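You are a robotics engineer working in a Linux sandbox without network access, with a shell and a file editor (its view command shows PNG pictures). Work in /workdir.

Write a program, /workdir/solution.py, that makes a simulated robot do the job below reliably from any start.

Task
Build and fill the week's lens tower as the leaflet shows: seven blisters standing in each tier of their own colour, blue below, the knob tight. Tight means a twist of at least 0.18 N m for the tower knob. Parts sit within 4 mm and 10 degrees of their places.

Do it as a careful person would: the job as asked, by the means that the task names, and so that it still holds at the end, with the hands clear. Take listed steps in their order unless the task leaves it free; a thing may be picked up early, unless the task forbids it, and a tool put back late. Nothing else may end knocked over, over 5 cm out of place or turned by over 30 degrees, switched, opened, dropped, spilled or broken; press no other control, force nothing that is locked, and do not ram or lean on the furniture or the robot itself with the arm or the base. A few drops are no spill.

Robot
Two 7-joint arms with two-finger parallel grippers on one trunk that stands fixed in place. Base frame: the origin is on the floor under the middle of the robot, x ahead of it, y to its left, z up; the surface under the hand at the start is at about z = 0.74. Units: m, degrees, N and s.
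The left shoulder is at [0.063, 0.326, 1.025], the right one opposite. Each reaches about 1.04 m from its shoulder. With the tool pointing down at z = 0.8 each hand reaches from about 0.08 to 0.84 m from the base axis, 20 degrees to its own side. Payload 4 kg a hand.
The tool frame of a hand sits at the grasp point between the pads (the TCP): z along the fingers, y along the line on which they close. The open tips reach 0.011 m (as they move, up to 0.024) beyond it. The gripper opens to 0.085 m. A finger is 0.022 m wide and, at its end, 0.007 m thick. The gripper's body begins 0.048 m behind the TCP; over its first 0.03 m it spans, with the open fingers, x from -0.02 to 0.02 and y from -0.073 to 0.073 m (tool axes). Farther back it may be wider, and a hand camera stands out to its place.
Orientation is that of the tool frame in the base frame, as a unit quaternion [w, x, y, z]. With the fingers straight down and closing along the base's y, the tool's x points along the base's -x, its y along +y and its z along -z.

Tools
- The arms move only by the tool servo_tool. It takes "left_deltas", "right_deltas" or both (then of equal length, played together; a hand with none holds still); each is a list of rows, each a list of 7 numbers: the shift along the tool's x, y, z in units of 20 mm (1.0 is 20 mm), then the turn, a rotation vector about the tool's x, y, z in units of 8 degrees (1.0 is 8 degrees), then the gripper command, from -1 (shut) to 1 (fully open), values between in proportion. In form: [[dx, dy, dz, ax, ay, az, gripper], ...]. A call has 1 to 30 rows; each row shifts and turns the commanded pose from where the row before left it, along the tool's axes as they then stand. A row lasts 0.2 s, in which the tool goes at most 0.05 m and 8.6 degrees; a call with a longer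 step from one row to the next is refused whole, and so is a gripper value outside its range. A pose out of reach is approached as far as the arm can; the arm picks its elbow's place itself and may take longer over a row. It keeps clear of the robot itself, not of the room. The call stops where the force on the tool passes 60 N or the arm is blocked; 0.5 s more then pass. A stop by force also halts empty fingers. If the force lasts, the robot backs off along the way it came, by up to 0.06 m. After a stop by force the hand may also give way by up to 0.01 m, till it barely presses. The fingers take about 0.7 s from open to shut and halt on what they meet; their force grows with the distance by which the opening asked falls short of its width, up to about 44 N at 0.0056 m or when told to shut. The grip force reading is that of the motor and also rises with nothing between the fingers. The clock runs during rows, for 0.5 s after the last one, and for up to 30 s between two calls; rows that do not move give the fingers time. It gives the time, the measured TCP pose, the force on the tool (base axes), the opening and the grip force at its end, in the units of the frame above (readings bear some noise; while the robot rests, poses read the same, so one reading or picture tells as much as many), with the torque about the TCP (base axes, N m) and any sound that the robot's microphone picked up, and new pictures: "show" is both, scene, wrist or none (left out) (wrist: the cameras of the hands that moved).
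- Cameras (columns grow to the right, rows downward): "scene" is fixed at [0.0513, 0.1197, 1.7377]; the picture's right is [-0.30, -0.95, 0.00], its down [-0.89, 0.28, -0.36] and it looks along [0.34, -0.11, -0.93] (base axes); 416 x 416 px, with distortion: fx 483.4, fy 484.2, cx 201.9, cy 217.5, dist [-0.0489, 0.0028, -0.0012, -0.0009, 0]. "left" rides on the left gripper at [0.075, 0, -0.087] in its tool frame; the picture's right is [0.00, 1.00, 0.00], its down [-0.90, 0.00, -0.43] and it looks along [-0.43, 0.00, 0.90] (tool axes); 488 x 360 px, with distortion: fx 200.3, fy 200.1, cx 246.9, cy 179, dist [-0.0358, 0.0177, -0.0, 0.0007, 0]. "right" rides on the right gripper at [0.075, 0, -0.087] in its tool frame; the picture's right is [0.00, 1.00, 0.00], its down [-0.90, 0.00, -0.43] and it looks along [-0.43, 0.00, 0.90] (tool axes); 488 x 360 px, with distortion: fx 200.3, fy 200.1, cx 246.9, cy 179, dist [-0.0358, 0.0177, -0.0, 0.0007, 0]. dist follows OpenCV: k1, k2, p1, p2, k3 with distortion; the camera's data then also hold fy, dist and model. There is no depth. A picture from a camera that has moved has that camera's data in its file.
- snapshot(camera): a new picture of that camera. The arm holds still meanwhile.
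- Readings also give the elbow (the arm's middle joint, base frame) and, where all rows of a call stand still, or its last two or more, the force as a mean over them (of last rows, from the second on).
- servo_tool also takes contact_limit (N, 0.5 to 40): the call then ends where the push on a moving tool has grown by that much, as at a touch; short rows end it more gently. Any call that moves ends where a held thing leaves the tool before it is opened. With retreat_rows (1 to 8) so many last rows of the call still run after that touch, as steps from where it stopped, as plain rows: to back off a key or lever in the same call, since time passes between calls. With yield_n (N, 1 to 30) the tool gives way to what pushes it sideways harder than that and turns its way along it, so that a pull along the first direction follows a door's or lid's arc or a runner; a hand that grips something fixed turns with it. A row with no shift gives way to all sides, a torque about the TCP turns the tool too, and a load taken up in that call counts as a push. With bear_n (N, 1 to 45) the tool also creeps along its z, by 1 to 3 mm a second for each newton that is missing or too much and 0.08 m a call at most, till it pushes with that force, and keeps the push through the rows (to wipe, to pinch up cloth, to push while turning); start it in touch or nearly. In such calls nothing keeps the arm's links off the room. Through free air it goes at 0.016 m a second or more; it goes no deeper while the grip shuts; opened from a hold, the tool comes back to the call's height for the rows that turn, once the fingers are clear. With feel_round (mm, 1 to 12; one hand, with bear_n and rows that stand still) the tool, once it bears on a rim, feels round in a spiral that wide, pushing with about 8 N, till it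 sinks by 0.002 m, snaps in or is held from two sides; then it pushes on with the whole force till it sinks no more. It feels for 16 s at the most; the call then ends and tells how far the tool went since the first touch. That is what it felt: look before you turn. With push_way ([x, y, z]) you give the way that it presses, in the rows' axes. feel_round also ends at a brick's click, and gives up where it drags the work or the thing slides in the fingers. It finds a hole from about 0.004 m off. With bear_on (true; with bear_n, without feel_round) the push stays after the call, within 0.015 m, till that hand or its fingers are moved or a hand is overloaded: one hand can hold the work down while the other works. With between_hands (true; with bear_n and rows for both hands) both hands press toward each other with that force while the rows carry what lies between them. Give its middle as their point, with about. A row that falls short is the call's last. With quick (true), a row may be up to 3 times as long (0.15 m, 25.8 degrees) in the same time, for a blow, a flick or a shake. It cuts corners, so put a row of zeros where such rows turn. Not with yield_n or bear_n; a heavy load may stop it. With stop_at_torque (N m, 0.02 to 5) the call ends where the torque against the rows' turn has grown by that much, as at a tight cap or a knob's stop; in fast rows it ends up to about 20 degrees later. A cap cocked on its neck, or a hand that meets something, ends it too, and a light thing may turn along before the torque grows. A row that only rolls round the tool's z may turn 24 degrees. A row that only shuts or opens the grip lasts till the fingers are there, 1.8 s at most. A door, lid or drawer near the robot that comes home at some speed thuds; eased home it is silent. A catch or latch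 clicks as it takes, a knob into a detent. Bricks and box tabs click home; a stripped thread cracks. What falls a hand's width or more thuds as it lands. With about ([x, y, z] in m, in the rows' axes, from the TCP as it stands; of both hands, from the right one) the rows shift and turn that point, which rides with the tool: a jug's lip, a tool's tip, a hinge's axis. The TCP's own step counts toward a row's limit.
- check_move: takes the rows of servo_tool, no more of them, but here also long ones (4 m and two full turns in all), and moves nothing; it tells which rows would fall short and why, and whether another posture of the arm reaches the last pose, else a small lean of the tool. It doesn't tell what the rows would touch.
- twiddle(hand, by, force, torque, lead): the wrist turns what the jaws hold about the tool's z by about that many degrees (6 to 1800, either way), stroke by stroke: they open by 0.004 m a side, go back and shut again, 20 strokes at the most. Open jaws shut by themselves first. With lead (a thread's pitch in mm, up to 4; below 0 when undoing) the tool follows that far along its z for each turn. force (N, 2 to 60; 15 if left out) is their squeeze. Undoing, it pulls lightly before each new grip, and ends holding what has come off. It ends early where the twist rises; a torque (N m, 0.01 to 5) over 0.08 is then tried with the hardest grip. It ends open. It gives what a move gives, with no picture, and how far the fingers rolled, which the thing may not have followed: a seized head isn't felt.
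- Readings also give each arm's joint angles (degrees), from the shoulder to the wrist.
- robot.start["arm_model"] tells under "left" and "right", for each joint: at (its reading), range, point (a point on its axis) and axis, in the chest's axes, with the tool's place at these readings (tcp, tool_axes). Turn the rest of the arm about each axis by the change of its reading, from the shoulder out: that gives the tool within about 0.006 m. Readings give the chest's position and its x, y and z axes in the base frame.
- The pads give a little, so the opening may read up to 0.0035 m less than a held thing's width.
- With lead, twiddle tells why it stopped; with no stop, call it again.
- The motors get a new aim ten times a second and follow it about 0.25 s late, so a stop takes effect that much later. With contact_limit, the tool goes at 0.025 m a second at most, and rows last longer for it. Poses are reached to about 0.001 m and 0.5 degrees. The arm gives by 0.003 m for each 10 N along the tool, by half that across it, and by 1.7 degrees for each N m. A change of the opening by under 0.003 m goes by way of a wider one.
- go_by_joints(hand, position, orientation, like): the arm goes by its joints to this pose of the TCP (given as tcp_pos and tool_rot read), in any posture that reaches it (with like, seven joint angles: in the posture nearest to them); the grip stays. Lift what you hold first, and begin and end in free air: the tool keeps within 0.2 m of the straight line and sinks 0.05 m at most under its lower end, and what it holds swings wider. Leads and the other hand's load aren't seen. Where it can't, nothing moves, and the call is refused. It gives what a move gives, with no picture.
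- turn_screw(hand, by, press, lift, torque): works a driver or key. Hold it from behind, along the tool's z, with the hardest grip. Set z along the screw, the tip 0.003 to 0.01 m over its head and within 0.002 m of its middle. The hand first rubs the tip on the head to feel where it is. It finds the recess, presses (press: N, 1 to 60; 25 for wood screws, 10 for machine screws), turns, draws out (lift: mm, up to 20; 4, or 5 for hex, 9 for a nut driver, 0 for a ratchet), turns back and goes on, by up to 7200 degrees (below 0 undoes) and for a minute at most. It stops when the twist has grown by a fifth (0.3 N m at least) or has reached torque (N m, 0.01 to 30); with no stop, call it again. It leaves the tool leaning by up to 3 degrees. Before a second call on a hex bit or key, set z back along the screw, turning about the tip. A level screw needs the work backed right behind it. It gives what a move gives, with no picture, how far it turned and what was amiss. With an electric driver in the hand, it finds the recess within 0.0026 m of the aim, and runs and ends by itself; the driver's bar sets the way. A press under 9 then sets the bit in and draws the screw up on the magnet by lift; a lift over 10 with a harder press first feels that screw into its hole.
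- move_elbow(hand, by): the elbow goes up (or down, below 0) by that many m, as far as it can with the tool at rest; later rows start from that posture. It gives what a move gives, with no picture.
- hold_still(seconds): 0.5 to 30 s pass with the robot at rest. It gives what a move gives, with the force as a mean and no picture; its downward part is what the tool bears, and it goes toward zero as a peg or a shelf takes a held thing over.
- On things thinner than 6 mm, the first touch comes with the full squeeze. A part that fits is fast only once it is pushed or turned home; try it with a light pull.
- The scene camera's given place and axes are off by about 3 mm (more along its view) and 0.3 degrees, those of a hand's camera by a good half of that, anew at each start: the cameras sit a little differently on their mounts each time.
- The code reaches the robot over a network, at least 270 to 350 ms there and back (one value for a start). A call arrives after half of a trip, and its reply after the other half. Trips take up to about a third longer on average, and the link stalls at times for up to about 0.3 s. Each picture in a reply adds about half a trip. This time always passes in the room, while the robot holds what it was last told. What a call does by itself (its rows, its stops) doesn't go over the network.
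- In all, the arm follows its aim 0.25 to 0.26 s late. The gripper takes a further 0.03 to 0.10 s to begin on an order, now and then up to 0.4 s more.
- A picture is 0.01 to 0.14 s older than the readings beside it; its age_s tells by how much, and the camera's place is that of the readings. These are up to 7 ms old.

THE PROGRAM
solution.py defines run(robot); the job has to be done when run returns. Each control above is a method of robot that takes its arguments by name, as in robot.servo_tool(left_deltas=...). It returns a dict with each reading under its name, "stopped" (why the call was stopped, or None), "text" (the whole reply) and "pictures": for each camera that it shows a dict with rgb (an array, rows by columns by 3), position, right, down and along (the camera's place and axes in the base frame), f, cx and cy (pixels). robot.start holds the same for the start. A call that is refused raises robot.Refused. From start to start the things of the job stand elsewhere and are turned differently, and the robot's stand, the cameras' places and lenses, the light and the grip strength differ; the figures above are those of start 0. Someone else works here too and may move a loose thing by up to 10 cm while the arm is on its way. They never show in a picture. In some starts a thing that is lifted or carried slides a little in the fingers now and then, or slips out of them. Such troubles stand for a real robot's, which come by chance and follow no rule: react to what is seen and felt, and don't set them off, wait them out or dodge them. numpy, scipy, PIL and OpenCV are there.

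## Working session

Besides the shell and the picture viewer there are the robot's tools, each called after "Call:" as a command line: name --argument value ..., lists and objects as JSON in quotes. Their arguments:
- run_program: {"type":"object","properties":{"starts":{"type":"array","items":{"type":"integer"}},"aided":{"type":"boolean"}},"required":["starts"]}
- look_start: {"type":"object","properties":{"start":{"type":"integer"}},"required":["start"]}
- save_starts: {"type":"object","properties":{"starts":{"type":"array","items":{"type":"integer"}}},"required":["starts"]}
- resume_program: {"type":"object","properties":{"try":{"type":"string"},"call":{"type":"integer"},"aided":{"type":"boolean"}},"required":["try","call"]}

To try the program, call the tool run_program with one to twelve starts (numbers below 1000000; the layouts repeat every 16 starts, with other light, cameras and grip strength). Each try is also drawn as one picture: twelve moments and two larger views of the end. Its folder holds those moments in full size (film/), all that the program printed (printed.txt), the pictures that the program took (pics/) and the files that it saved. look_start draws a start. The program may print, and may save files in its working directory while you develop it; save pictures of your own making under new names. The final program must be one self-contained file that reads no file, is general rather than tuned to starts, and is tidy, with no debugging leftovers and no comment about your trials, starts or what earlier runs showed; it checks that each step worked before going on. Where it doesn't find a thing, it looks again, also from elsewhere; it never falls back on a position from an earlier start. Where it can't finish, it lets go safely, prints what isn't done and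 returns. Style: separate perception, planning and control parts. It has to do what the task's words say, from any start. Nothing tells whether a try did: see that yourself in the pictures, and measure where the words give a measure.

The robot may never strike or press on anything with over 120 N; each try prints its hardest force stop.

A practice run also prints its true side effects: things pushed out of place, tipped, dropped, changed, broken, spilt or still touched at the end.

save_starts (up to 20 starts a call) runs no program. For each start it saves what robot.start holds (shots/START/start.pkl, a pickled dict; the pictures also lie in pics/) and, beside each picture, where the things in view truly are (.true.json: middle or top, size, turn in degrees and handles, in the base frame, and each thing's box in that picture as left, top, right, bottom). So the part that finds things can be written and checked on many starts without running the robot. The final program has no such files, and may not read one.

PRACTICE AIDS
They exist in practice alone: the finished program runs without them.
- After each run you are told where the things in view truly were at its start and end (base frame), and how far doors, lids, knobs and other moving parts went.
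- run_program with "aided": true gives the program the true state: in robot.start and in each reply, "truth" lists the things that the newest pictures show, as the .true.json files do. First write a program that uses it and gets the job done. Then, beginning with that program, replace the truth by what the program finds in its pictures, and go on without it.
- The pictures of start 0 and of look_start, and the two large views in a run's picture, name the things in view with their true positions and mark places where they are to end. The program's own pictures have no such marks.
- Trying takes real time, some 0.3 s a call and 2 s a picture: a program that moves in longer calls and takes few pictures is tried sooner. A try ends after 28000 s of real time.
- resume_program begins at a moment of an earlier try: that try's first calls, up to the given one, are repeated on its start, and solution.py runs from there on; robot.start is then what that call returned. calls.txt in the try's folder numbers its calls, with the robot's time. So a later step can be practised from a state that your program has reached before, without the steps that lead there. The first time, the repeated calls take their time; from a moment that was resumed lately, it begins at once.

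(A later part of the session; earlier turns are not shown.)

```bash
cd /workdir; cat src/b_views.py src/c_shapes.py
```

```text
# ======================================================================================
# Perception: pictures, and the fitting of outlines to them
# ======================================================================================

WOOD_COLOUR = np.array([1.0, 0.80, 0.53])
FAINT_EDGE = 0.025
CAMERA_SEAT = shift(0.075, 0, -0.087) @ turn('y', -25.5) @ turn('z', 90)


class Mount:
    """How a hand's camera truly sits, relative to where the robot says that it does."""
    DOUBT = np.r_[[1.5 * MM] * 3, np.radians([0.15] * 3)]

    def __init__(self):
        self.error = np.zeros(6)


def balanced(rgb):
    """The picture, scaled so that the table and the mat have their usual colour."""
    colours = np.maximum(rgb[rgb.shape[0] // 3::3, ::3].reshape(-1, 3).astype(np.float32), 1)
    warm = colours[(colours[:, 0] > 1.25 * colours[:, 2]) & (colours[:, 1] > colours[:, 2]) & (colours[:, 0] > 50)]
    wood = warm if len(warm) > 0.05 * len(colours) else colours
    typical = np.median(wood / wood[:, :1], 0) * np.median(wood[:, 0])
    return (rgb * (WOOD_COLOUR / typical)).astype(np.float32)


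class View:
    """One picture of a hand's camera, with the hand's pose at that moment."""

    def __init__(self, picture, opening, mount):
        self.rgb = balanced(picture['rgb'])
        self.stated = pose(picture['position'],
                           np.array([picture['right'], picture['down'], picture['along']]).T)
        self.focal = np.array([picture['f'], picture.get('fy', picture['f'])])
        self.centre = np.array([picture['cx'], picture['cy']])
        self.lens = np.array(picture.get('dist', [0] * 5), float)
        self.tool, self.opening, self.mount = self.stated @ inverse(CAMERA_SEAT), opening, mount

    @property
    def camera(self):
        return self.stated @ nudge(self.mount.error)

    @property
    def eye(self):
        return place(self.camera)

    def depth(self, points):
        return carry(inverse(self.camera), points)[..., 2]

    def project(self, points, camera=None):
        local = carry(inverse(self.camera if camera is None else camera), points)
        depth = np.maximum(local[..., 2], 1e-3)
        x, y = np.clip(local[..., 0] / depth, -2, 2), np.clip(local[..., 1] / depth, -2, 2)
        k1, k2, p1, p2, k3 = self.lens
        r2 = x * x + y * y
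        gain = 1 + r2 * (k1 + r2 * (k2 + r2 * k3))
        bent = np.stack([x * gain + 2 * p1 * x * y + p2 * (r2 + 2 * x * x),
                         y * gain + p1 * (r2 + 2 * y * y) + 2 * p2 * x * y], -1)
        return bent * self.focal + self.centre

    def at(self, pixels, image=None):
        """Colours at pixel places, given as an array of rows by columns by 2."""
        return cv2.remap(self.rgb if image is None else image, pixels.astype(np.float32), None,
                         cv2.INTER_CUBIC if image is None else cv2.INTER_LINEAR,
                         borderMode=cv2.BORDER_REPLICATE)

    @cached_property
    def slopes(self):
        smooth = cv2.GaussianBlur(self.rgb, (0, 0), 0.8)
        return [cv2.Sobel(smooth, cv2.CV_32F, *order) / 8 for order in ((1, 0), (0, 1))]

    @cached_property
    def colours(self):
        """How much each pixel looks like each of the colours on the table, from 0 to 1."""
        red, green, blue = cv2.split(np.log(cv2.GaussianBlur(self.rgb, (0, 0), 0.6) + 0.04))
        cool, violet, level = blue - red, (red + blue) / 2 - green, np.exp((green + blue) / 2)
        plain = soft(cool, -0.42, -0.25) * soft(cool, 0.5, 0.3) * soft(violet, 0.2, 0.1)
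        return {'blue': soft(cool, 0.15, 0.45) * soft(violet, 0.15, 0.05),
                'purple': soft(violet, 0.12, 0.32) * soft(cool, -0.55, -0.35),
                'white': plain * soft(level, 0.55, 0.75),
                'dark': plain * soft(level, 0.70, 0.50),
                'grey': plain * soft(level, 0.90, 0.65),
                'wood': soft(cool, -0.28, -0.45) * soft(violet, 0.15, 0.05),
                'label': soft(cool, -0.58, -0.35) * soft(cool, 0.45, 0.15) * soft(violet, 0.25, 0.12),
                'light': blue}

    @cached_property
    def open_sight(self):
        """1 in the pixels that show the room, 0 at the rim and where the gripper stands."""
        sight = np.zeros(self.rgb.shape[:2], np.float32)
        sight[3:-3, 3:-3] = 1
        for box in self.own_hand:
            hull = cv2.convexHull(np.round(self.project(box.corners())).astype(np.int32))
            cv2.fillConvexPoly(sight, hull, 0)
        return sight

    @cached_property
    def own_hand(self):
        """The parts of the gripper that stand in the picture."""
        inner, tip = self.opening / 2 - 0.7 * MM, finger_reach(self.opening)
        solids = [Box(self.tool, (-0.022, -0.045, -0.12), (0.022, 0.045, -0.045))]
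        for side in (self.tool, self.tool @ turn('z', 180)):
            solids += [Box(side, (-0.0125, inner, tip - 0.04), (0.0125, inner + 0.010, tip + MM)),
                       Box(side, (-0.0125, inner, tip - 0.04), (0.0125, inner + 0.017, tip - 0.016)),
                       Box(side, (-0.021, min(inner, 0.02), -0.07), (0.021, inner + 0.035, tip - 0.036))]
        return solids

    def sees(self, points, solids=(), margin=3):
        pixels, eye = self.project(points), self.eye
        size = np.array(self.rgb.shape[1::-1])
        seen = ((pixels > margin) & (pixels < size - 1 - margin)).all(-1)
        for solid in [*self.own_hand, *solids]:
            seen &= ~solid.hides(eye, points)
        return seen


class Outline:
    """Samples of a part's edges, in the part's frame.

    Each has a point, the edge's direction, a direction across it that leaves the face,
    and weights for red, green and blue whose sum is greater on the face than beyond it.
    """

    def __init__(self, points, along, outward, tint):
        self.points = np.asarray(points, float).reshape(-1, 3)
        self.along, self.outward, self.tint = (
            np.broadcast_to(np.asarray(a, float), self.points.shape) for a in (along, outward, tint))

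    def fields(self):
        return self.points, self.along, self.outward, self.tint

    def __add__(self, other):
        return Outline(*(np.vstack(pair) for pair in zip(self.fields(), other.fields())))

    def __getitem__(self, chosen):
        return Outline(*(field[chosen] for field in self.fields()))

    def moved(self, frame):
        axes = frame[:3, :3].T
        return Outline(carry(frame, self.points), self.along @ axes, self.outward @ axes, self.tint)


def line(start, end, outward, tint, count):
    share = ((np.arange(count) + 0.5) / count)[:, None]
    start, end = np.array(start, float), np.array(end, float)
    return Outline(start + share * (end - start), unit(end - start), outward, tint)


def circle(radius, height, tint, count, hole=False):
    radial = spokes(count)
    return Outline(radial * radius + UP * height, np.cross(UP, radial), -radial if hole else radial, tint)


def joined(outlines):
    return sum(outlines[1:], outlines[0])


def in_sight(shape, frame, view, solids):
    outline = shape.outline(carry(inverse(frame), view.eye))
    return outline[view.sees(carry(frame, outline.points), [*solids, *shape.masks(frame)])]


def in_picture(view, outline, frame):
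    """The samples' pixels, with the directions along the edges and out across them."""
    placed = outline.moved(frame)
    pixels, ahead, outside = view.project(
        placed.points + 0.2 * MM * np.array([0 * placed.along, placed.along, placed.outward]))
    along = unit(ahead - pixels)
    normal = along[:, ::-1] * (1, -1)
    return pixels, along, normal * np.where((normal * (outside - pixels)).sum(1) < 0, -1, 1)[:, None]


def search_shape(shape, guesses, views, span, cell=1.5 * MM, solids=()):
    """Shifts each guess level by up to `span`; gives (score, pose) for each, best first."""
    steps = np.arange(-int(span / cell), int(span / cell) + 1) * cell
    offsets = np.array([(x, y, 0) for x in steps for y in steps if np.hypot(x, y) <= span + cell / 2])
    results = []
    for guess in guesses:
        total, count = np.zeros(len(offsets)), 0
        for view in views:
            outline = in_sight(shape, guess, view, solids)
            if len(outline.points) < 4:
                continue
            _, _, normal = in_picture(view, outline, guess)
            pixels = view.project(carry(guess, outline.points)[:, None] + offsets)
            response = -sum(np.einsum('nsc,nc->ns', view.at(pixels, slope), outline.tint * normal[:, [axis]])
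                            for axis, slope in enumerate(view.slopes))
            total += (response / (np.abs(response) + FAINT_EDGE)).sum(0)
            count += len(normal)
        results.append((total.max() / (count + 10), pose(offsets[total.argmax()]) @ guess))
    return sorted(results, key=lambda result: -result[0])


def match_edges(view, outline, frame, reach):
    """Looks across each sample, `reach` pixels either way, for the step in the picture.

    Returns the pixels found, the normals and the steps' strengths (0 where there is none).
    """
    pixels, along, normal = in_picture(view, outline, frame)
    offsets = np.arange(-2 * np.ceil(reach) - 5, 2 * np.ceil(reach) + 6) / 2
    strip = pixels[:, None] + offsets[None, :, None] * normal[:, None]
    colours = sum(view.at(strip + side * along[:, None]) for side in (-0.7, 0, 0.7)) / 3
    profile = np.einsum('nsc,nc->ns', colours, outline.tint)
    slope = -2 * ndimage.gaussian_filter1d(profile, 1.2, axis=1, order=1, mode='nearest')
    peak = np.zeros_like(slope)
    inner = slope[:, 1:-1]
    peak[:, 1:-1] = np.where((inner >= slope[:, :-2]) & (inner > slope[:, 2:]), inner, 0)
    liking = np.exp(-0.5 * (offsets / reach) ** 2) * (np.abs(offsets) <= reach + 0.5)
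    best = np.clip(np.argmax(peak * liking, 1), 1, len(offsets) - 2)
    rows = np.arange(len(best))
    before, top, after = (slope[rows, best + i] for i in (-1, 0, 1))
    fine = np.clip((before - after) / np.minimum(2 * (before - 2 * top + after), -1e-6), -0.5, 0.5)
    strength = np.maximum(peak[rows, best], 0) * (liking[best] > 0)
    return pixels + (offsets[best] + fine / 2)[:, None] * normal, normal, strength


class Fit:
    """A part's pose, with the share of its edges in sight that lie where the pose puts them."""

    def __init__(self, frame, shares, counts, spread):
        self.pose, self.shares, self.spread = frame, shares, spread
        self.count = int(sum(counts))
        self.share = float(np.dot(shares, counts) / max(self.count, 1))


def fit_shape(shape, guess, views, doubt, solids=(), reaches=(5, 3, 2, 1.5, 1.5), mount=None):
    """Moves a part from `guess` until its outline lies on the edges in the views.

    `doubt` says how far each of its six freedoms may be off (m, then degrees). With `mount`,
    the seat of the camera is fitted as well.
    """
    scale = np.r_[doubt[:3], np.radians(doubt[3:])]
    if mount is not None:
        scale = np.r_[scale, Mount.DOUBT]
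    state = np.zeros(len(scale))
    if mount is not None:
        state[6:] = mount.error / Mount.DOUBT

    def misses(values, matches):
        values = values * scale
        frame = guess @ nudge(values[:6])
        parts = []
        for view, points, found, normal, _ in matches:
            camera = view.camera if mount is None else view.stated @ nudge(values[6:])
            parts.append(((view.project(carry(frame, points), camera) - found) * normal).sum(1))
        return np.concatenate(parts)

    for reach in reaches:
        frame, matches = guess @ nudge((state * scale)[:6]), []
        for view in views:
            outline = in_sight(shape, frame, view, solids)
            if len(outline.points) >= 4:
                found, normal, strength = match_edges(view, outline, frame, reach)
                clear = np.clip(strength / FAINT_EDGE - 0.35, 0, 1)
                matches.append((view, outline.points, found, normal, clear))
        if not matches:
            return Fit(guess, [0.0], [0], scale[:6])
        clear = np.concatenate([match[4] for match in matches])
        for _ in range(3):
            miss = misses(state, matches)
            slopes = np.stack([(misses(state + 1e-3 * axis, matches) - miss) / 1e-3
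                               for axis in np.eye(len(state))], 1)
            weight = clear / (1 + (miss / (0.3 * reach)) ** 2) ** 2 / 0.5 ** 2
            stiffness = slopes.T @ (slopes * weight[:, None]) + np.eye(len(state))
            state = state - np.linalg.solve(stiffness, slopes.T @ (weight * miss) + state)
        if mount is not None:
            mount.error = (state * scale)[6:]
    good = (np.abs(misses(state, matches)) < 0.8) & (clear > 0.3)
    counts = [len(match[1]) for match in matches]
    shares = [part.mean() for part in np.split(good, np.cumsum(counts)[:-1])]
    spread = (np.sqrt(np.diag(np.linalg.inv(stiffness))) * scale)[:6]
    return Fit(guess @ nudge((state * scale)[:6]), shares, counts, spread)


# ======================================================================================
# Perception: the shapes of the parts
# ======================================================================================

TABLE_TOP, MAT_TOP = 0.740, 0.748
DAYS = 7
DAY_ANGLE = 360.0 / DAYS

NOT_WOOD = np.array([-0.8, -0.1, 0.9])
LIGHT = np.array([0.2, 0.35, 0.45])
WHITE = np.array([-0.3, 0.1, 1.0])
PALE = np.array([-0.7, 0.0, 1.2])
DARK = np.array([-0.9, -0.2, 0.5])
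NOT_TIER = np.array([0.4, 0.7, -1.0])
TIER_TINTS = {'blue': np.array([-0.5, 0.3, 0.7]), 'purple': np.array([0.5, -1.0, 0.5])}


def drum(eye, radius, low, high, tint, count, foot=True):
    """The silhouette of a cylinder along z; without `foot`, its lower rim is left out."""
    outlines = []
    for height, sense in ((high, 1), (low, -1))[:1 + foot]:
        rim = circle(radius, height, tint, count)
        wall_in_sight = ((eye - rim.points) * rim.outward).sum(1) > 0
        rim = Outline(rim.points, rim.along, rim.outward + sense * UP, tint)
        outlines.append(rim[wall_in_sight != (sense * (eye[2] - height) > 0)])
    span = np.hypot(*eye[:2])
    sides = int((high - low) * span / np.linalg.norm(eye) / (3 * MM))
    if span > 1.5 * radius and sides:
        for sense in (1, -1):
            angle = np.arctan2(eye[1], eye[0]) + sense * np.arccos(radius / span)
            out = np.array([np.cos(angle), np.sin(angle), 0])
            outlines.append(line(out * radius + UP * low, out * radius + UP * high, out, tint, sides))
    return joined(outlines)


def near_rim(eye, radius, height, tint, count):
    """The edge between a cylinder's top and the part of its wall that is in sight."""
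    top = circle(radius, height, tint, count)
    return top[(unit(eye - top.points) * top.outward).sum(1) > 0.25]


def underside(eye, radius, thickness, bore, tint):
    """A disc as it shows from below: plain, with its bore."""
    return drum(eye, radius, 0, thickness, tint, 84) + circle(bore, 0, LIGHT, 28, hole=True)


def box_silhouette(eye, low, high, tint, spacing):
    ends, lines = np.array([low, high]), []
    for a in range(3):
        b, c = (a + 1) % 3, (a + 2) % 3
        for i, j in ((0, 0), (0, 1), (1, 0), (1, 1)):
            out = np.zeros(3)
            out[b], out[c] = 2 * i - 1, 2 * j - 1
            corners = ends.copy()
            corners[:, b], corners[:, c] = ends[i, b], ends[j, c]
            facing = (eye - corners[0]) * out
            if (facing[b] > 0) != (facing[c] > 0):
                way = corners[1] - corners[0]
                seen = np.linalg.norm(np.cross(way, unit(eye - corners.mean(0))))
                lines.append(line(*corners, out, tint, max(1, round(seen / spacing))))
    return joined(lines)


class Foot:
    radius, height = 74.2 * MM, 16 * MM
    post_radius, post_top, stud_radius, stud_top = 10 * MM, 146 * MM, 5 * MM, 162 * MM

    def outline(self, eye):
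        return (drum(eye, self.radius, 0, self.height, DARK, 110, foot=False)
                + near_rim(eye, self.radius, self.height, LIGHT, 110))

    def masks(self, frame):
        return [Cylinder(frame, self.post_radius + 3 * MM, self.height, self.stud_top + 3 * MM)]

    def solids(self, frame):
        return [Cylinder(frame, self.radius, 0, self.height),
                Cylinder(frame, self.post_radius, 0, self.post_top),
                Cylinder(frame, self.stud_radius, 0, self.stud_top)]


class Tier:
    """Its x axis runs through the middle of a slot, and through a flat of the bore."""
    radius, deck, height, hub_radius, bore = 59 * MM, 20 * MM, 34.2 * MM, 17 * MM, 9.45 * MM
    slot_from, slot_to, slot_half, slot_floor = 25.5 * MM, 54.8 * MM, 4.7 * MM, 4 * MM

    def __init__(self, filled=(), tint=NOT_WOOD):
        self.tint = tint
        a, b, w, z, gap = self.slot_from, self.slot_to, self.slot_half, self.deck, 2 * MM
        day = (line((a + gap, w, z), (b - gap, w, z), (0, -1, 0), LIGHT, 10)
               + line((a + gap, -w, z), (b - gap, -w, z), (0, 1, 0), LIGHT, 10)
               + line((a, gap - w, z), (a, w - gap, z), (1, 0, 0), LIGHT, 3)
               + line((b, gap - w, z), (b, w - gap, z), (-1, 0, 0), LIGHT, 3))
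        flat = line((self.bore, -3 * MM, self.height), (self.bore, 3 * MM, self.height), (-1, 0, 0), LIGHT, 3)
        self.slots = joined([(flat if k in filled else day + flat).moved(turn('z', -DAY_ANGLE * k))
                             for k in range(DAYS)])

    def outline(self, eye):
        if eye[2] < 0:
            return underside(eye, self.radius, self.deck, self.bore + 0.5 * MM, self.tint)
        return (self.slots + drum(eye, self.radius, 0, self.deck, self.tint, 84, foot=False)
                + near_rim(eye, self.radius, self.deck, LIGHT, 84))

    def masks(self, frame):
        return [Cylinder(frame, self.hub_radius + 1.5 * MM, MM, self.height - 0.7 * MM)]

    def solids(self, frame):
        return [Cylinder(frame, self.radius, 0, self.deck), Cylinder(frame, self.hub_radius, 0, self.height)]

    def seat(self, day):
        """The pose of the blister of that day, in the tier's frame; the days run clockwise."""
        return turn('z', -DAY_ANGLE * day) @ shift((self.slot_from + self.slot_to) / 2, 0, self.slot_floor)


class Spacer:
    radius, height, bore = 15.3 * MM, 26 * MM, 10.4 * MM
    hub_radius, deck = radius, height

    def outline(self, eye):
        outline = drum(eye, self.radius, 0, self.height, PALE, 40)
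        if unit(eye)[2] < 0.5:
            return outline
        return outline + circle(self.bore, self.height, LIGHT, 28, hole=True)

    def masks(self, frame):
        return []

    def solids(self, frame):
        return [Cylinder(frame, self.radius, 0, self.height)]


class ThreadedSpacer(Spacer):
    """A spacer as it shows on the post, against the colour of a tier."""

    def outline(self, eye):
        return drum(eye, self.radius, 0, self.height, NOT_TIER, 60)


class Lid:
    radius, deck, height, hub_radius, bore = 58.5 * MM, 4 * MM, 16 * MM, 15 * MM, 10.3 * MM

    def outline(self, eye):
        if eye[2] < 0:
            return underside(eye, self.radius, self.deck, self.bore, WHITE)
        return circle(self.radius, self.deck, WHITE, 90) + circle(self.bore, self.height, LIGHT, 28, hole=True)

    def masks(self, frame):
        return [Cylinder(frame, self.hub_radius + 1.5 * MM, MM, self.height - 0.7 * MM)]

    def solids(self, frame):
        return [Cylinder(frame, self.radius, 0, self.deck), Cylinder(frame, self.hub_radius, 0, self.height)]


class Knob:
    radius, height, pitch = 15.8 * MM, 18.5 * MM, 1.25 * MM
    hub_radius, deck = radius, height

    def outline(self, eye):
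        return (drum(eye, self.radius, 0, self.height, DARK, 40)
                + near_rim(eye, self.radius, self.height, LIGHT, 40))

    def masks(self, frame):
        return []

    def solids(self, frame):
        return [Cylinder(frame, self.radius, 0, self.height)]


class Blister:
    """A plate with the label toward -y and, on its other side, a dome between two low rails."""
    half_width, half_depth, height = 13.8 * MM, 4 * MM, 46 * MM
    plate, rail, rail_height = 2.4 * MM, 2 * MM, 27.5 * MM

    def __init__(self, sunk=0.0):
        self.sunk = sunk

    def blocks(self):
        w, d, z = self.half_width, self.half_depth, self.sunk
        blocks = [((-w, -d, z), (w, self.plate - d, self.height)),
                  ((-w, -d, z), (self.rail - w, d, self.rail_height)),
                  ((w - self.rail, -d, z), (w, d, self.rail_height))]
        return blocks if self.sunk else [*blocks, ((-w, -d, 0), (w, d, self.rail))]

    def outline(self, eye):
        blocks = self.blocks()
        edges = joined([box_silhouette(eye, low, high, NOT_WOOD, 1.3 * MM) for low, high in blocks])
        across = unit(np.cross(edges.along, edges.points - eye))
        across *= np.sign((across * edges.outward).sum(1))[:, None]
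        beside = eye + 2 * (edges.points + 0.8 * MM * across - eye)
        dome = ((-9 * MM, -self.half_depth, 4 * MM), (9 * MM, self.half_depth, 22 * MM))
        covered = np.any([Box(pose(), *block).hides(eye, beside) for block in [*blocks, dome]], 0)
        if self.sunk:
            covered |= edges.points[:, 2] < self.sunk + 0.5 * MM
        return Outline(edges.points, edges.along, across, edges.tint)[~covered]

    def masks(self, frame):
        return []

    def solids(self, frame):
        w, d = self.half_width, self.half_depth
        return [Box(frame, (-w, -d, 0), (w, d, self.rail_height)),
                Box(frame, (-w, -d, self.rail_height), (w, self.plate - d, self.height))]


class Rack:
    """The length of rack that belongs to one blister, in that blister's frame."""

    def solids(self, frame):
        return [Box(frame, (-0.023, -0.028, -4 * MM), (0.023, 0.028, 12 * MM))]


class Leaflet:
    """Its origin is the middle of its lower edge; it leans back along x."""
    half_width, length, lean = 0.212, 0.30, 30.0

    def outline(self, eye):
        w, tint = self.half_width, PALE
        edges = line((0, -w, 0), (0, w, 0), -UP, tint, 40)
        for y in (-w, w):
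            edges += line((0, y, 0), (0, y, 0.6 * self.length), (0, y / w, 0), tint, 20)
        return edges.moved(turn('y', self.lean))

    def masks(self, frame):
        return []

    def solids(self, frame):
        return [Box(frame @ turn('y', self.lean), (0, -self.half_width, 0), (0.15, self.half_width, self.length))]


FOOT, TIER, SPACER, LID, KNOB, LEAFLET = Foot(), Tier(), Spacer(), Lid(), Knob(), Leaflet()
BLISTER, SUNK_BLISTER, RACK = Blister(), Blister(sunk=16 * MM), Rack()


def turned_over(frame, shape):
    """The pose of a round part that fills the same disc the other way up."""
    return frame @ shift(z=shape.deck) @ turn('x', 180)


class Part:
    """A thing on the table, and where it was seen last.

    It is not `located` while it is in a hand or lost, and not `resting` while it lies askew.
    """

    def __init__(self, name, shape, colour, frame):
        self.name, self.shape, self.colour, self.pose = name, shape, colour, frame
        self.located, self.resting = True, True
        self.filled, self.put_down_at = [], []

    def solids(self):
        return self.shape.solids(self.pose)

    def appearance(self):
        """Its shape as it shows when it is part of the tower."""
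        if self.shape is TIER:
            return Tier(self.filled, TIER_TINTS[self.colour])
        return ThreadedSpacer() if self.shape is SPACER else self.shape

    def middle(self):
        return carry(self.pose, UP * self.shape.height / 2)
```

```bash
cd /workdir; cat src/d_search.py src/d_stray.py
```

```text
# ======================================================================================
# Perception: finding the parts on the table
# ======================================================================================

CELL = 2.5 * MM
GRID = np.stack(np.meshgrid(np.arange(0.12, 0.88, CELL), np.arange(-0.62, 0.62, CELL), indexing='ij'), -1)


class Overhead:
    """A view's colours laid out on a level plane, as a map seen from above."""

    def __init__(self, view, height):
        spots = np.dstack([GRID, np.full(GRID.shape[:2], height)])[::4, ::4]
        rows, columns = np.indices(GRID.shape[:2], np.float32) / 4
        self.view = view
        self.pixels = cv2.remap(view.project(spots).astype(np.float32), columns, rows, cv2.INTER_LINEAR,
                                borderMode=cv2.BORDER_REPLICATE)
        self.seen = view.at(self.pixels, view.open_sight)

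    def ring(self, colour, inner, outer):
        """The mean of a colour in a ring round each cell, and the share of that ring in sight."""
        cells = np.arange(-int(outer / CELL), int(outer / CELL) + 1) * CELL
        span = np.hypot(*np.meshgrid(cells, cells))
        ring = ((span >= inner) & (span <= outer)).astype(np.float32)
        shade = self.view.at(self.pixels, self.view.colours[colour]) * self.seen
        total, share = (cv2.filter2D(image, -1, ring / ring.sum(), borderType=cv2.BORDER_CONSTANT)
                        for image in (shade, self.seen))
        return total / np.maximum(share, 0.05), share


def disc_likeness(plan, colour, radius):
    inside, inside_seen = plan.ring(colour, 0, radius)
    beyond, beyond_seen = plan.ring(colour, radius + 6 * MM, radius + 16 * MM)
    wood, _ = plan.ring('wood', radius + 6 * MM, radius + 16 * MM)
    return (np.maximum(inside - 0.8 * beyond, 0) * soft(wood, 0.1, 0.5),
            soft(np.minimum(inside_seen, beyond_seen), 0.4, 1.0))


def spacer_likeness(plan):
    rim, _ = plan.ring('light', 10 * MM, 15 * MM)
    bore, _ = plan.ring('light', 0, 8 * MM)
    beyond, seen = plan.ring('light', 20 * MM, 28 * MM)
    wood, _ = plan.ring('wood', 20 * MM, 28 * MM)
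    return (np.sqrt(soft(rim - beyond, 0, 0.6) * soft(rim - bore, -0.05, 0.6)) * soft(wood, 0.2, 0.6),
            soft(seen, 0.6, 1.0))


def blister_likeness(plan, colour):
    inside, seen = plan.ring(colour, 0, 10 * MM)
    wood, _ = plan.ring('wood', 22 * MM, 32 * MM)
    return np.sqrt(np.maximum(inside, 0)) * soft(wood, 0.2, 0.5), soft(seen, 0.7, 1.0)


def likely_places(views, height, likeness, spacing, most, solids, room):
    """The level places that look most like a thing in the views, and have `room` to the solids."""
    maps = [likeness(Overhead(view, height)) for view in views]
    score = sum(value * weight for value, weight in maps) / np.maximum(sum(weight for _, weight in maps), 0.5)
    places = []
    while len(places) < most and score.max() >= 0.15:
        best = GRID[np.unravel_index(np.argmax(score), score.shape)]
        free = all(solid.distance(np.r_[best, MAT_TOP + 0.01]) > room for solid in solids)
        places += [best] * free
        score[np.hypot(GRID[..., 0] - best[0], GRID[..., 1] - best[1]) < (spacing if free else 0.012)] = 0
    return places


def foot_heading(views, frame):
    """The foot's turn, from the seven day labels; each faces a flat of the post."""
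    angles = np.radians(np.arange(0, 360, 1.0))
    spots = np.array([np.c_[r * np.cos(angles), r * np.sin(angles), np.full(len(angles), FOOT.height)]
                      for r in np.arange(62, 69) * MM])
    spots, wave = carry(frame, spots), 0
    for view in views:
        seen = view.sees(spots, FOOT.masks(frame)).all(0)
        if seen.sum() > 100:
            light = np.log(view.at(view.project(spots)) @ LIGHT + 0.05).mean(0)[seen]
            wave += ((light - light.mean()) * np.exp(1j * DAYS * angles[seen])).sum()
    return np.degrees(np.angle(wave)) / DAYS


def nearest_views(views, position, most):
    """The views that show a place from closest by."""
    point = np.array([[position[0], position[1], MAT_TOP + 0.015]])
    showing = [view for view in views if view.sees(point, margin=25)[0]]
    return sorted(showing, key=lambda view: np.linalg.norm(view.eye - point))[:most]


def resting_guesses(shape, position):
    """The ways in which a part may rest at a place; a small one may lean on the mat's edge."""
    on_mat, on_table = (shift(position[0], position[1], z) for z in (MAT_TOP, TABLE_TOP))
    if shape is TIER:
        return [base @ turn('z', yaw) for base in (on_mat, on_table) for yaw in np.arange(8) * DAY_ANGLE / 8]
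    if shape not in (SPACER, KNOB):
        return [on_mat] if shape is FOOT else [on_mat, on_table]
    middle = shift(z=shape.height / 2)
    leaning = [on_mat @ shift(z=-2 * MM) @ middle @ turn('z', way) @ turn('y', 22) @ turn('z', -way)
               @ inverse(middle) for way in range(0, 360, 45)]
    return [on_mat, on_table, *leaning]


def fit_resting(shape, guess, views, solids=()):
    """Fits a part in all its freedoms, then lays it flat where it is nearly so."""
    small = shape.radius < 0.03
    lean, spin = (8 if small else 3), (5 if shape is TIER else 1e-3)
    fit = fit_shape(shape, guess, views, (4 * MM, 4 * MM, 3 * MM, lean, lean, spin), solids, (4, 3, 2, 1.5))
    if tilt(fit.pose) > (8 if small else 2.5):
        return fit
    x, y, z = place(fit.pose)
    flat = upright((x, y, MAT_TOP if z > (MAT_TOP + TABLE_TOP) / 2 else TABLE_TOP), heading(fit.pose))
    return fit_level(shape, flat, views, solids, (2, 1.5))


def fit_level(shape, guess, views, solids=(), reaches=(4, 2, 1.5)):
    """Fits only where a part stands on its support, and how it is turned."""
    spin = 1e-3 if shape in (FOOT, SPACER, LID, KNOB) else 5
    return fit_shape(shape, guess, views, (4 * MM, 4 * MM, 1e-5, 1e-3, 1e-3, spin), solids, reaches)


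def recognise_at(shape, position, views, solids=(), span=9 * MM):
    """Gives (score, fit) for a round part near a place, or None."""
    views = nearest_views(views, position, 4)
    views = [view for view in views if view.mount is views[0].mount][:3]
    if not views:
        return None
    score, guess = search_shape(shape, resting_guesses(shape, position), views, span, solids=solids)[0]
    if score < 0.3:
        return None
    fit = (fit_level if shape is FOOT else fit_resting)(shape, guess, views, solids)
    note('recognise', type(shape).__name__, len(views), 'score %.2f share %.2f' % (score, fit.share), brief(fit.pose))  #D
    return (score * fit.share, fit) if fit.share > 0.5 else None


def find_round(shape, colour, views, others=(), count=1):
    """The poses of the `count` best round parts of that shape and colour that the views show."""
    small = shape.radius < 0.03
    likeness = spacer_likeness if shape is SPACER else lambda plan: disc_likeness(plan, colour, shape.radius)
    height = MAT_TOP + {SPACER: 0.020, KNOB: 0.008, LID: 0.004}.get(shape, 0.016)
    solids = [solid for other in others for solid in other.solids()]
    places = likely_places(views, height, likeness, 1.8 * shape.radius, count + (4 if small else 1),
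                           solids, 0.5 * shape.radius)
    found = [result for result in (recognise_at(shape, at, views, solids) for at in places) if result]
    return [fit.pose for _, fit in sorted(found, key=lambda result: -result[0])[:count]]


def find_leaflet(views, foot):
    guesses = [upright((foot[0, 3] + 0.18, foot[1, 3], TABLE_TOP + 4 * MM), yaw) for yaw in np.arange(-24, 25, 2)]
    guess = search_shape(LEAFLET, guesses, views, 0.12, 5 * MM)[0][1]
    fit = fit_level(LEAFLET, guess, views)
    return fit.pose if fit.share > 0.5 else None


RACK_FLOOR, RACK_PITCH = MAT_TOP + 4 * MM, 52 * MM


def find_blisters(colour, views, others):
    """The poses of the blisters of that colour that stand in their racks."""
    solids = [solid for other in others for solid in other.solids()]
    places = likely_places(views, RACK_FLOOR + 0.032, lambda plan: blister_likeness(plan, colour),
                           30 * MM, 12, solids, 0.012)
    found = []
    while places and len(found) < DAYS:
        at = places.pop(0)
        near = nearest_views(views, at, 3)
        if not near or any(np.hypot(*(other[:2, 3] - at)) < 0.025 for other in found):
            continue
        for yaws in ((0, 180), np.arange(15, 360, 15)):
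            guesses = [upright((*at, RACK_FLOOR), yaw) for yaw in yaws]
            score, guess = search_shape(SUNK_BLISTER, guesses, near, 12 * MM, solids=solids)[0]
            if score < 0.25:
                break
            fit = fit_level(SUNK_BLISTER, guess, near, solids)
            note('blister?', colour, 'score %.2f share %.2f' % (score, fit.share), brief(fit.pose))  #D
            if score > 0.5 and fit.share > 0.5:
                found.append(fit.pose)
                places = [carry(fit.pose, (0, y, 0))[:2] for y in (-RACK_PITCH, RACK_PITCH)] + places
                break
    return found


def refit_blister(frame, view):
    """The pose of a standing blister close to where it was, whichever way it faces; or None."""
    guess = search_shape(SUNK_BLISTER, [frame, frame @ turn('z', 180)], [view], 7 * MM, MM)[0][1]
    fit = fit_level(SUNK_BLISTER, guess, [view])
    note('refit blister share %.2f' % fit.share, (place(fit.pose) - place(frame)) * 1e3, brief(fit.pose))  #D
    return fit.pose if fit.share > 0.5 else None


def label_contrast(view, frame, colour):
    """How much paler the label of a blister in its slot is than the band above: 1, or 0 with none."""
    across = np.array([-12, -11, -10, -9, 9, 10, 11, 12])
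    label, band = (np.array(list(product(xs, [-BLISTER.half_depth / MM], zs))) * MM
                   for xs, zs in ((np.arange(-11, 12, 2), np.arange(19, 26)), (across, np.arange(31, 43))))
    label, band = (np.log(np.maximum(view.at(view.project(carry(frame, points))[None])[0].mean(0), 0) + 0.04)
                   for points in (label, band))
    return float((band - label) @ {'blue': (-1, 0, 1), 'purple': (0.9, -1.8, 0.9)}[colour])


def fit_on_post(shape, frame, view, solids):
    """Fits a part that should sit on the post at `frame`, leaving its height free."""
    if shape.radius < 0.03:
        return fit_shape(shape, frame, [view], (0.4 * MM, 0.4 * MM, 4 * MM, 1e-3, 1e-3, 1e-3), solids, (6, 4, 2, 1.5))
    yaws, spin = (np.arange(-24, 25, 4), 5) if isinstance(shape, Tier) else ([0], 1e-3)
    guess = search_shape(shape, [frame @ turn('z', yaw) for yaw in yaws], [view], 8 * MM, solids=solids)[0][1]
    return fit_shape(shape, guess, [view], (2 * MM, 2 * MM, 2 * MM, 1e-3, 1e-3, spin), solids)


# ======================================================================================
# Perception: finding a part that has fallen, however it lies
# ======================================================================================

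BODY, LABEL, EITHER = range(3)


def covered(view, solids, margin=2):
    """1 in the pixels on which the solids stand."""
    mask = np.zeros(view.rgb.shape[:2], np.uint8)
    for solid in solids:
        points = solid.corners()
        if view.depth(points).min() < 0.02:
            points = np.vstack([points, solid.skin(0.01)[0]])
        points = points[view.depth(points) >= 0.02]
        if len(points):
            cv2.fillConvexPoly(mask, cv2.convexHull(np.round(view.project(points)).astype(np.int32)), 1)
    return cv2.dilate(mask, np.ones((2 * margin + 1,) * 2, np.uint8)).astype(np.float32)


class Evidence:
    """How far each pixel of a view speaks for the body or the label of a missing part."""

    def __init__(self, view, colour, others):
        def mask(parts, margin):
            return covered(view, [solid for part in parts for solid in part.solids()], margin)

        label = view.colours['label']
        known_grey = mask([other for other in others if other.shape not in (TIER, RACK)], 2)
        if colour == 'white':
            body, known_body = cv2.morphologyEx(label, cv2.MORPH_OPEN, np.ones((5, 5))), known_grey
        else:
            body = view.colours['grey' if colour == 'dark' else colour]
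            known_body = mask([other for other in others if other.colour == colour or other.shape is LEAFLET], 3)
        new_body, new_label = body * (1 - known_body), label * (1 - known_grey) * (colour in TIER_TINTS)
        for_body, for_label = new_body - 0.6 * (1 - body), new_label - 0.15 * (1 - label) - 0.6 * body
        self.view = view
        self.sharp = np.dstack([for_body, for_label, np.maximum(for_body, for_label)]) * view.open_sight[..., None]
        self.blurred = cv2.GaussianBlur(self.sharp, (0, 0), 2)
        beside_body = np.maximum(cv2.dilate(new_body, np.ones((15, 15))), known_body)
        self.hint = np.maximum(np.maximum(for_body, for_label * beside_body), 0) * view.open_sight


def surface(shape):
    """Points on a part's outside, their normals times their areas, and what each looks like."""
    solids = shape.solids(pose())
    spacing = 3.5 * MM if size_of(shape) < 0.04 else 9 * MM
    points, normals = (np.vstack(field) for field in zip(*(solid.skin(spacing) for solid in solids)))
    outside = np.all([solid.distance(points + unit(normals) * 0.1 * MM) > 0 for solid in solids], 0)
    points, normals = points[outside], normals[outside]
    kinds = np.full(len(points), BODY)
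    if isinstance(shape, Blister):
        front = normals[:, 1] < 0
        kinds[front & (np.abs(points[:, 0]) < 7 * MM)] = EITHER
        kinds[front & (points[:, 2] < shape.rail_height)] = LABEL
    return points - UP * shape.height / 2, normals, kinds


def size_of(shape):
    return shape.height / 2 if isinstance(shape, Blister) else shape.radius


def support_for(skin, middles, evidence, sharp=True):
    """For each pose of a part's middle: the evidence on its silhouettes, and their area."""
    points, normals, kinds = skin
    axes = middles[:, :3, :3].astype(np.float32)
    placed = points.astype(np.float32) @ axes.transpose(0, 2, 1) + middles[:, None, :3, 3].astype(np.float32)
    total, area = np.zeros(len(middles)), np.zeros(len(middles))
    for item in evidence:
        sight = np.einsum('nij,ni->nj', axes, unit(item.view.eye - middles[:, :3, 3]))
        weight = np.maximum(sight @ normals.T, 0)
        facing = np.nonzero(weight)
        pixels = np.zeros((*weight.shape, 2), np.float32)
        pixels[facing] = item.view.project(placed[facing])
        values = item.view.at(pixels, item.sharp if sharp else item.blurred)[:, np.arange(len(kinds)), kinds]
        total += (weight * values).sum(1)
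        area += weight.sum(1)
    sunk = np.maximum(TABLE_TOP - placed[..., 2].min(1), 0)
    on_its_head = soft(-middles[:, 2, 2], 0.7, 0.9) * (kinds != BODY).any()
    return total - area * (sunk / 0.02 + 0.3 * on_its_head), area


def likely_spots(shape, evidence, others, near, span, most=3):
    """The points near a place, just over some support, at which the views show something unexplained."""
    size = size_of(shape)
    steps = np.arange(-span, span, size / 5)
    grid = np.array(list(product(near[0] + steps, near[1] + steps, np.arange(MAT_TOP, 0.93, size / 4))))
    votes, counts = np.zeros(len(grid)), np.zeros(len(grid))
    for item in evidence:
        view = item.view
        blur = 0.4 * size * view.focal[0] / np.linalg.norm(view.eye - (*near[:2], MAT_TOP))
        pixels = view.project(grid).reshape(len(steps), -1, 2)
        seen = view.at(pixels, view.open_sight).ravel()
        votes += seen * np.sqrt(view.at(pixels, cv2.GaussianBlur(item.hint, (0, 0), blur)).ravel())
        counts += seen
    votes /= np.maximum(counts, min(len(evidence), 2.5))
    grid, votes = grid[votes > 0.2], votes[votes > 0.2]
    gap = grid[:, 2] - TABLE_TOP - 4 * MM
    for other in others:
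        for solid in other.solids():
            distance = solid.distance(grid)
            gap = np.minimum(gap, np.where((distance > 0) & (other.shape is LEAFLET), 1, distance))
    votes *= (gap > 0) * soft(gap, size + 0.016, size + 6 * MM)
    spots = []
    while len(spots) < most and votes.max(initial=0) > 0.22:
        spots.append(grid[votes.argmax()])
        votes[np.linalg.norm(grid - spots[-1], axis=1) < 1.3 * size] = 0
    return spots


def dome_contrast(middle, views):
    """Above 0 where the back of a blister is rougher at its dome than at its top, as it should be."""
    patch = np.array(list(product(np.arange(-10, 11), [-1.6], np.arange(6, 20)))) * MM
    contrast = 0.0
    for view in views:
        facing = max(unit(view.eye - place(middle)) @ middle[:3, 1] - 0.3, 0)
        dome, top = (np.log(view.at(view.project(carry(middle, patch * (1, 1, end)))[None]) @ LIGHT + 0.05).std()
                     for end in (-1, 1))
        contrast += facing * (dome - top) / (dome + top + 1e-6)
    return contrast


def climb(skin, middles, evidence, size, random, first_stage=0):
    """Improves each pose by trial, in ever smaller steps, and drops the worse ones on the way."""
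    for keep, reach, sharp in ((48, 1.0, False), (24, 0.6, False), (12, 0.35, True), (6, 0.15, True))[first_stage:]:
        middles = middles[:keep]
        for _ in range(3):
            steps = random.normal(size=(len(middles), 1200 // keep, 6)) * reach * np.repeat([0.13 * size, 0.17], 3)
            steps[:, 0] = 0
            tries = (middles[:, None] @ nudges(steps.reshape(-1, 6)).reshape(*steps.shape[:2], 4, 4))
            scores = support_for(skin, tries.reshape(-1, 4, 4), evidence, sharp)[0].reshape(steps.shape[:2])
            middles = tries[np.arange(len(tries)), scores.argmax(1)][np.argsort(-scores.max(1))]
    return middles[0]


def rough_pose(shape, evidence, spot):
    """The pose near a spot whose silhouettes cover most of the evidence."""
    skin, size, random = surface(shape), size_of(shape), np.random.default_rng(0)
    middles = np.tile(np.eye(4), (5000, 1, 1))
    middles[:, :3, :3] = Rotation.from_quat(random.normal(size=(len(middles), 4))).as_matrix()
    middles[:, :3, 3] = spot + random.normal(size=(len(middles), 3)) * size / 4
    scores = support_for(skin, middles, evidence, sharp=False)[0]
    best = climb(skin, middles[np.argsort(-scores)], evidence, size, random)
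    if shape is BLISTER and best[2, 2] < 0.7 and dome_contrast(best, [item.view for item in evidence]) < -0.2:
        best = climb(skin, (best @ turn('y', 180))[None], evidence, size, random, 2)
    return best @ shift(z=-shape.height / 2)


def agreement(shape, frame, evidence):
    """From -0.6 to 1: how well the colours on a part's silhouettes suit it."""
    (total,), (area,) = support_for(surface(shape), (frame @ shift(z=shape.height / 2))[None], evidence)
    return total / area


def squared_up(frame, shape, within):
    """The pose turned about its middle so that its steepest axis is plumb, if it nearly is."""
    axis = frame[:3, np.abs(frame[2, :3]).argmax()]
    axis = axis * np.sign(axis[2])
    if axis[2] < np.cos(np.radians(within)):
        return frame
    middle = pose(carry(frame, UP * shape.height / 2))
    swing = unit(np.cross(axis, UP)) * np.arccos(min(axis[2], 1))
    return middle @ nudge(np.r_[0, 0, 0, swing]) @ inverse(middle) @ frame


def standing_blister(spot, yaws, views, solids):
    """The fit of a blister that stands near a spot, in a rack or on the mat or the table."""
    guesses = [upright((*spot[:2], level), yaw) for level, yaw in product((RACK_FLOOR, MAT_TOP, TABLE_TOP), yaws)]
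    guesses = [guess for _, guess in search_shape(SUNK_BLISTER, guesses, views, 9 * MM, solids=solids)[:3]]
    return max((fit_level(SUNK_BLISTER, guess, views, solids) for guess in guesses), key=lambda fit: fit.share)


def fallen_blister(spot, evidence, views, solids):
    """Gives the pose of a blister at a spot, and whether it stands upright; or None."""
    standing = standing_blister(spot, range(0, 360, 15), views, solids)
    note('standing? %.2f %.2f' % (standing.share, agreement(BLISTER, standing.pose, evidence)), standing.count, brief(standing.pose))  #D
    stands = (standing.count > 80 and agreement(BLISTER, standing.pose, evidence) > 0.6 - 1.2 * standing.share
              and all(solid.distance(carry(standing.pose, UP * 0.02)) > 0 for solid in solids))
    if stands and standing.share > 0.75:
        return standing.pose, True
    rough = rough_pose(BLISTER, evidence, spot)
    fit = fit_shape(BLISTER, rough, views, (2.3 * MM, 2.3 * MM, 2.3 * MM, 5, 5, 5), solids, (3, 2, 1.5))
    colours = agreement(BLISTER, rough, evidence)
    note('fallen? %.2f share %.2f' % (colours, fit.share), brief(rough), brief(fit.pose))  #D
    if stands and standing.share > max(0.55, fit.share - 0.1):
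        return standing.pose, True
    if colours < 0.15 or fit.share < 0.25 or colours + fit.share < 0.75:
        return None
    return squared_up(fit.pose if fit.share > 0.45 else rough, BLISTER, 5), False


def fit_either_way_up(shape, frame, views, solids):
    """The better fit of a round part that fills that disc, with its top up or down."""
    fits = []
    for guess in (frame, turned_over(frame, shape)):
        if shape is TIER and guess[2, 2] > 0:
            guess = search_shape(TIER, [guess @ turn('z', yaw) for yaw in np.arange(0, DAY_ANGLE, 4)],
                                 views, 4 * MM, solids=solids)[0][1]
        doubt = (*[0.1 * shape.radius] * 3, 5, 5, 5 if shape is TIER else 1e-3)
        fits.append(fit_shape(shape, guess, views, doubt, solids, (6, 4, 2, 1.5)))
    note('either way', [('%.2f' % fit.share, fit.count, brief(fit.pose)) for fit in fits])  #D
    return max(fits, key=lambda fit: fit.share + (1 if shape is SPACER else 0.05) * fit.pose[2, 2])


def fallen_round(shape, rough, evidence, views, solids):
    """Gives the pose of a round part near `rough`, and whether it stands as it should; or None."""
    fit = fit_either_way_up(shape, rough, views, solids)
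    note('fallen? %.2f share %.2f' % (agreement(shape, fit.pose, evidence), fit.share), brief(rough), brief(fit.pose))  #D
    if fit.share < 0.6 or fit.count < 40 or agreement(shape, fit.pose, evidence) < 0.2:
        return None
    if tilt(fit.pose) < 30 and fit.pose[2, 3] < MAT_TOP + 4 * MM:
        return fit_resting(shape, fit.pose, views, solids).pose, True
    return squared_up(fit.pose, shape, 4), False


def find_lost(shape, colour, views, others, near):
    """Gives the pose of a part near a place, however it lies, and whether it stands as it should; or None."""
    solids = [solid for other in others if other.shape is not RACK for solid in other.solids()]
    evidence = [Evidence(view, colour, others) for view in views]
    for frame in [] if shape is BLISTER else find_round(shape, colour, views, others):
        found = fallen_round(shape, frame, evidence, views, solids)
        if found:
            return found
    for spot in likely_spots(shape, evidence, others, near, 0.13):
        found = (fallen_blister(spot, evidence, views, solids) if shape is BLISTER
                 else fallen_round(shape, rough_pose(shape, evidence, spot), evidence, views, solids))
        if found:
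            return found
    return None
```

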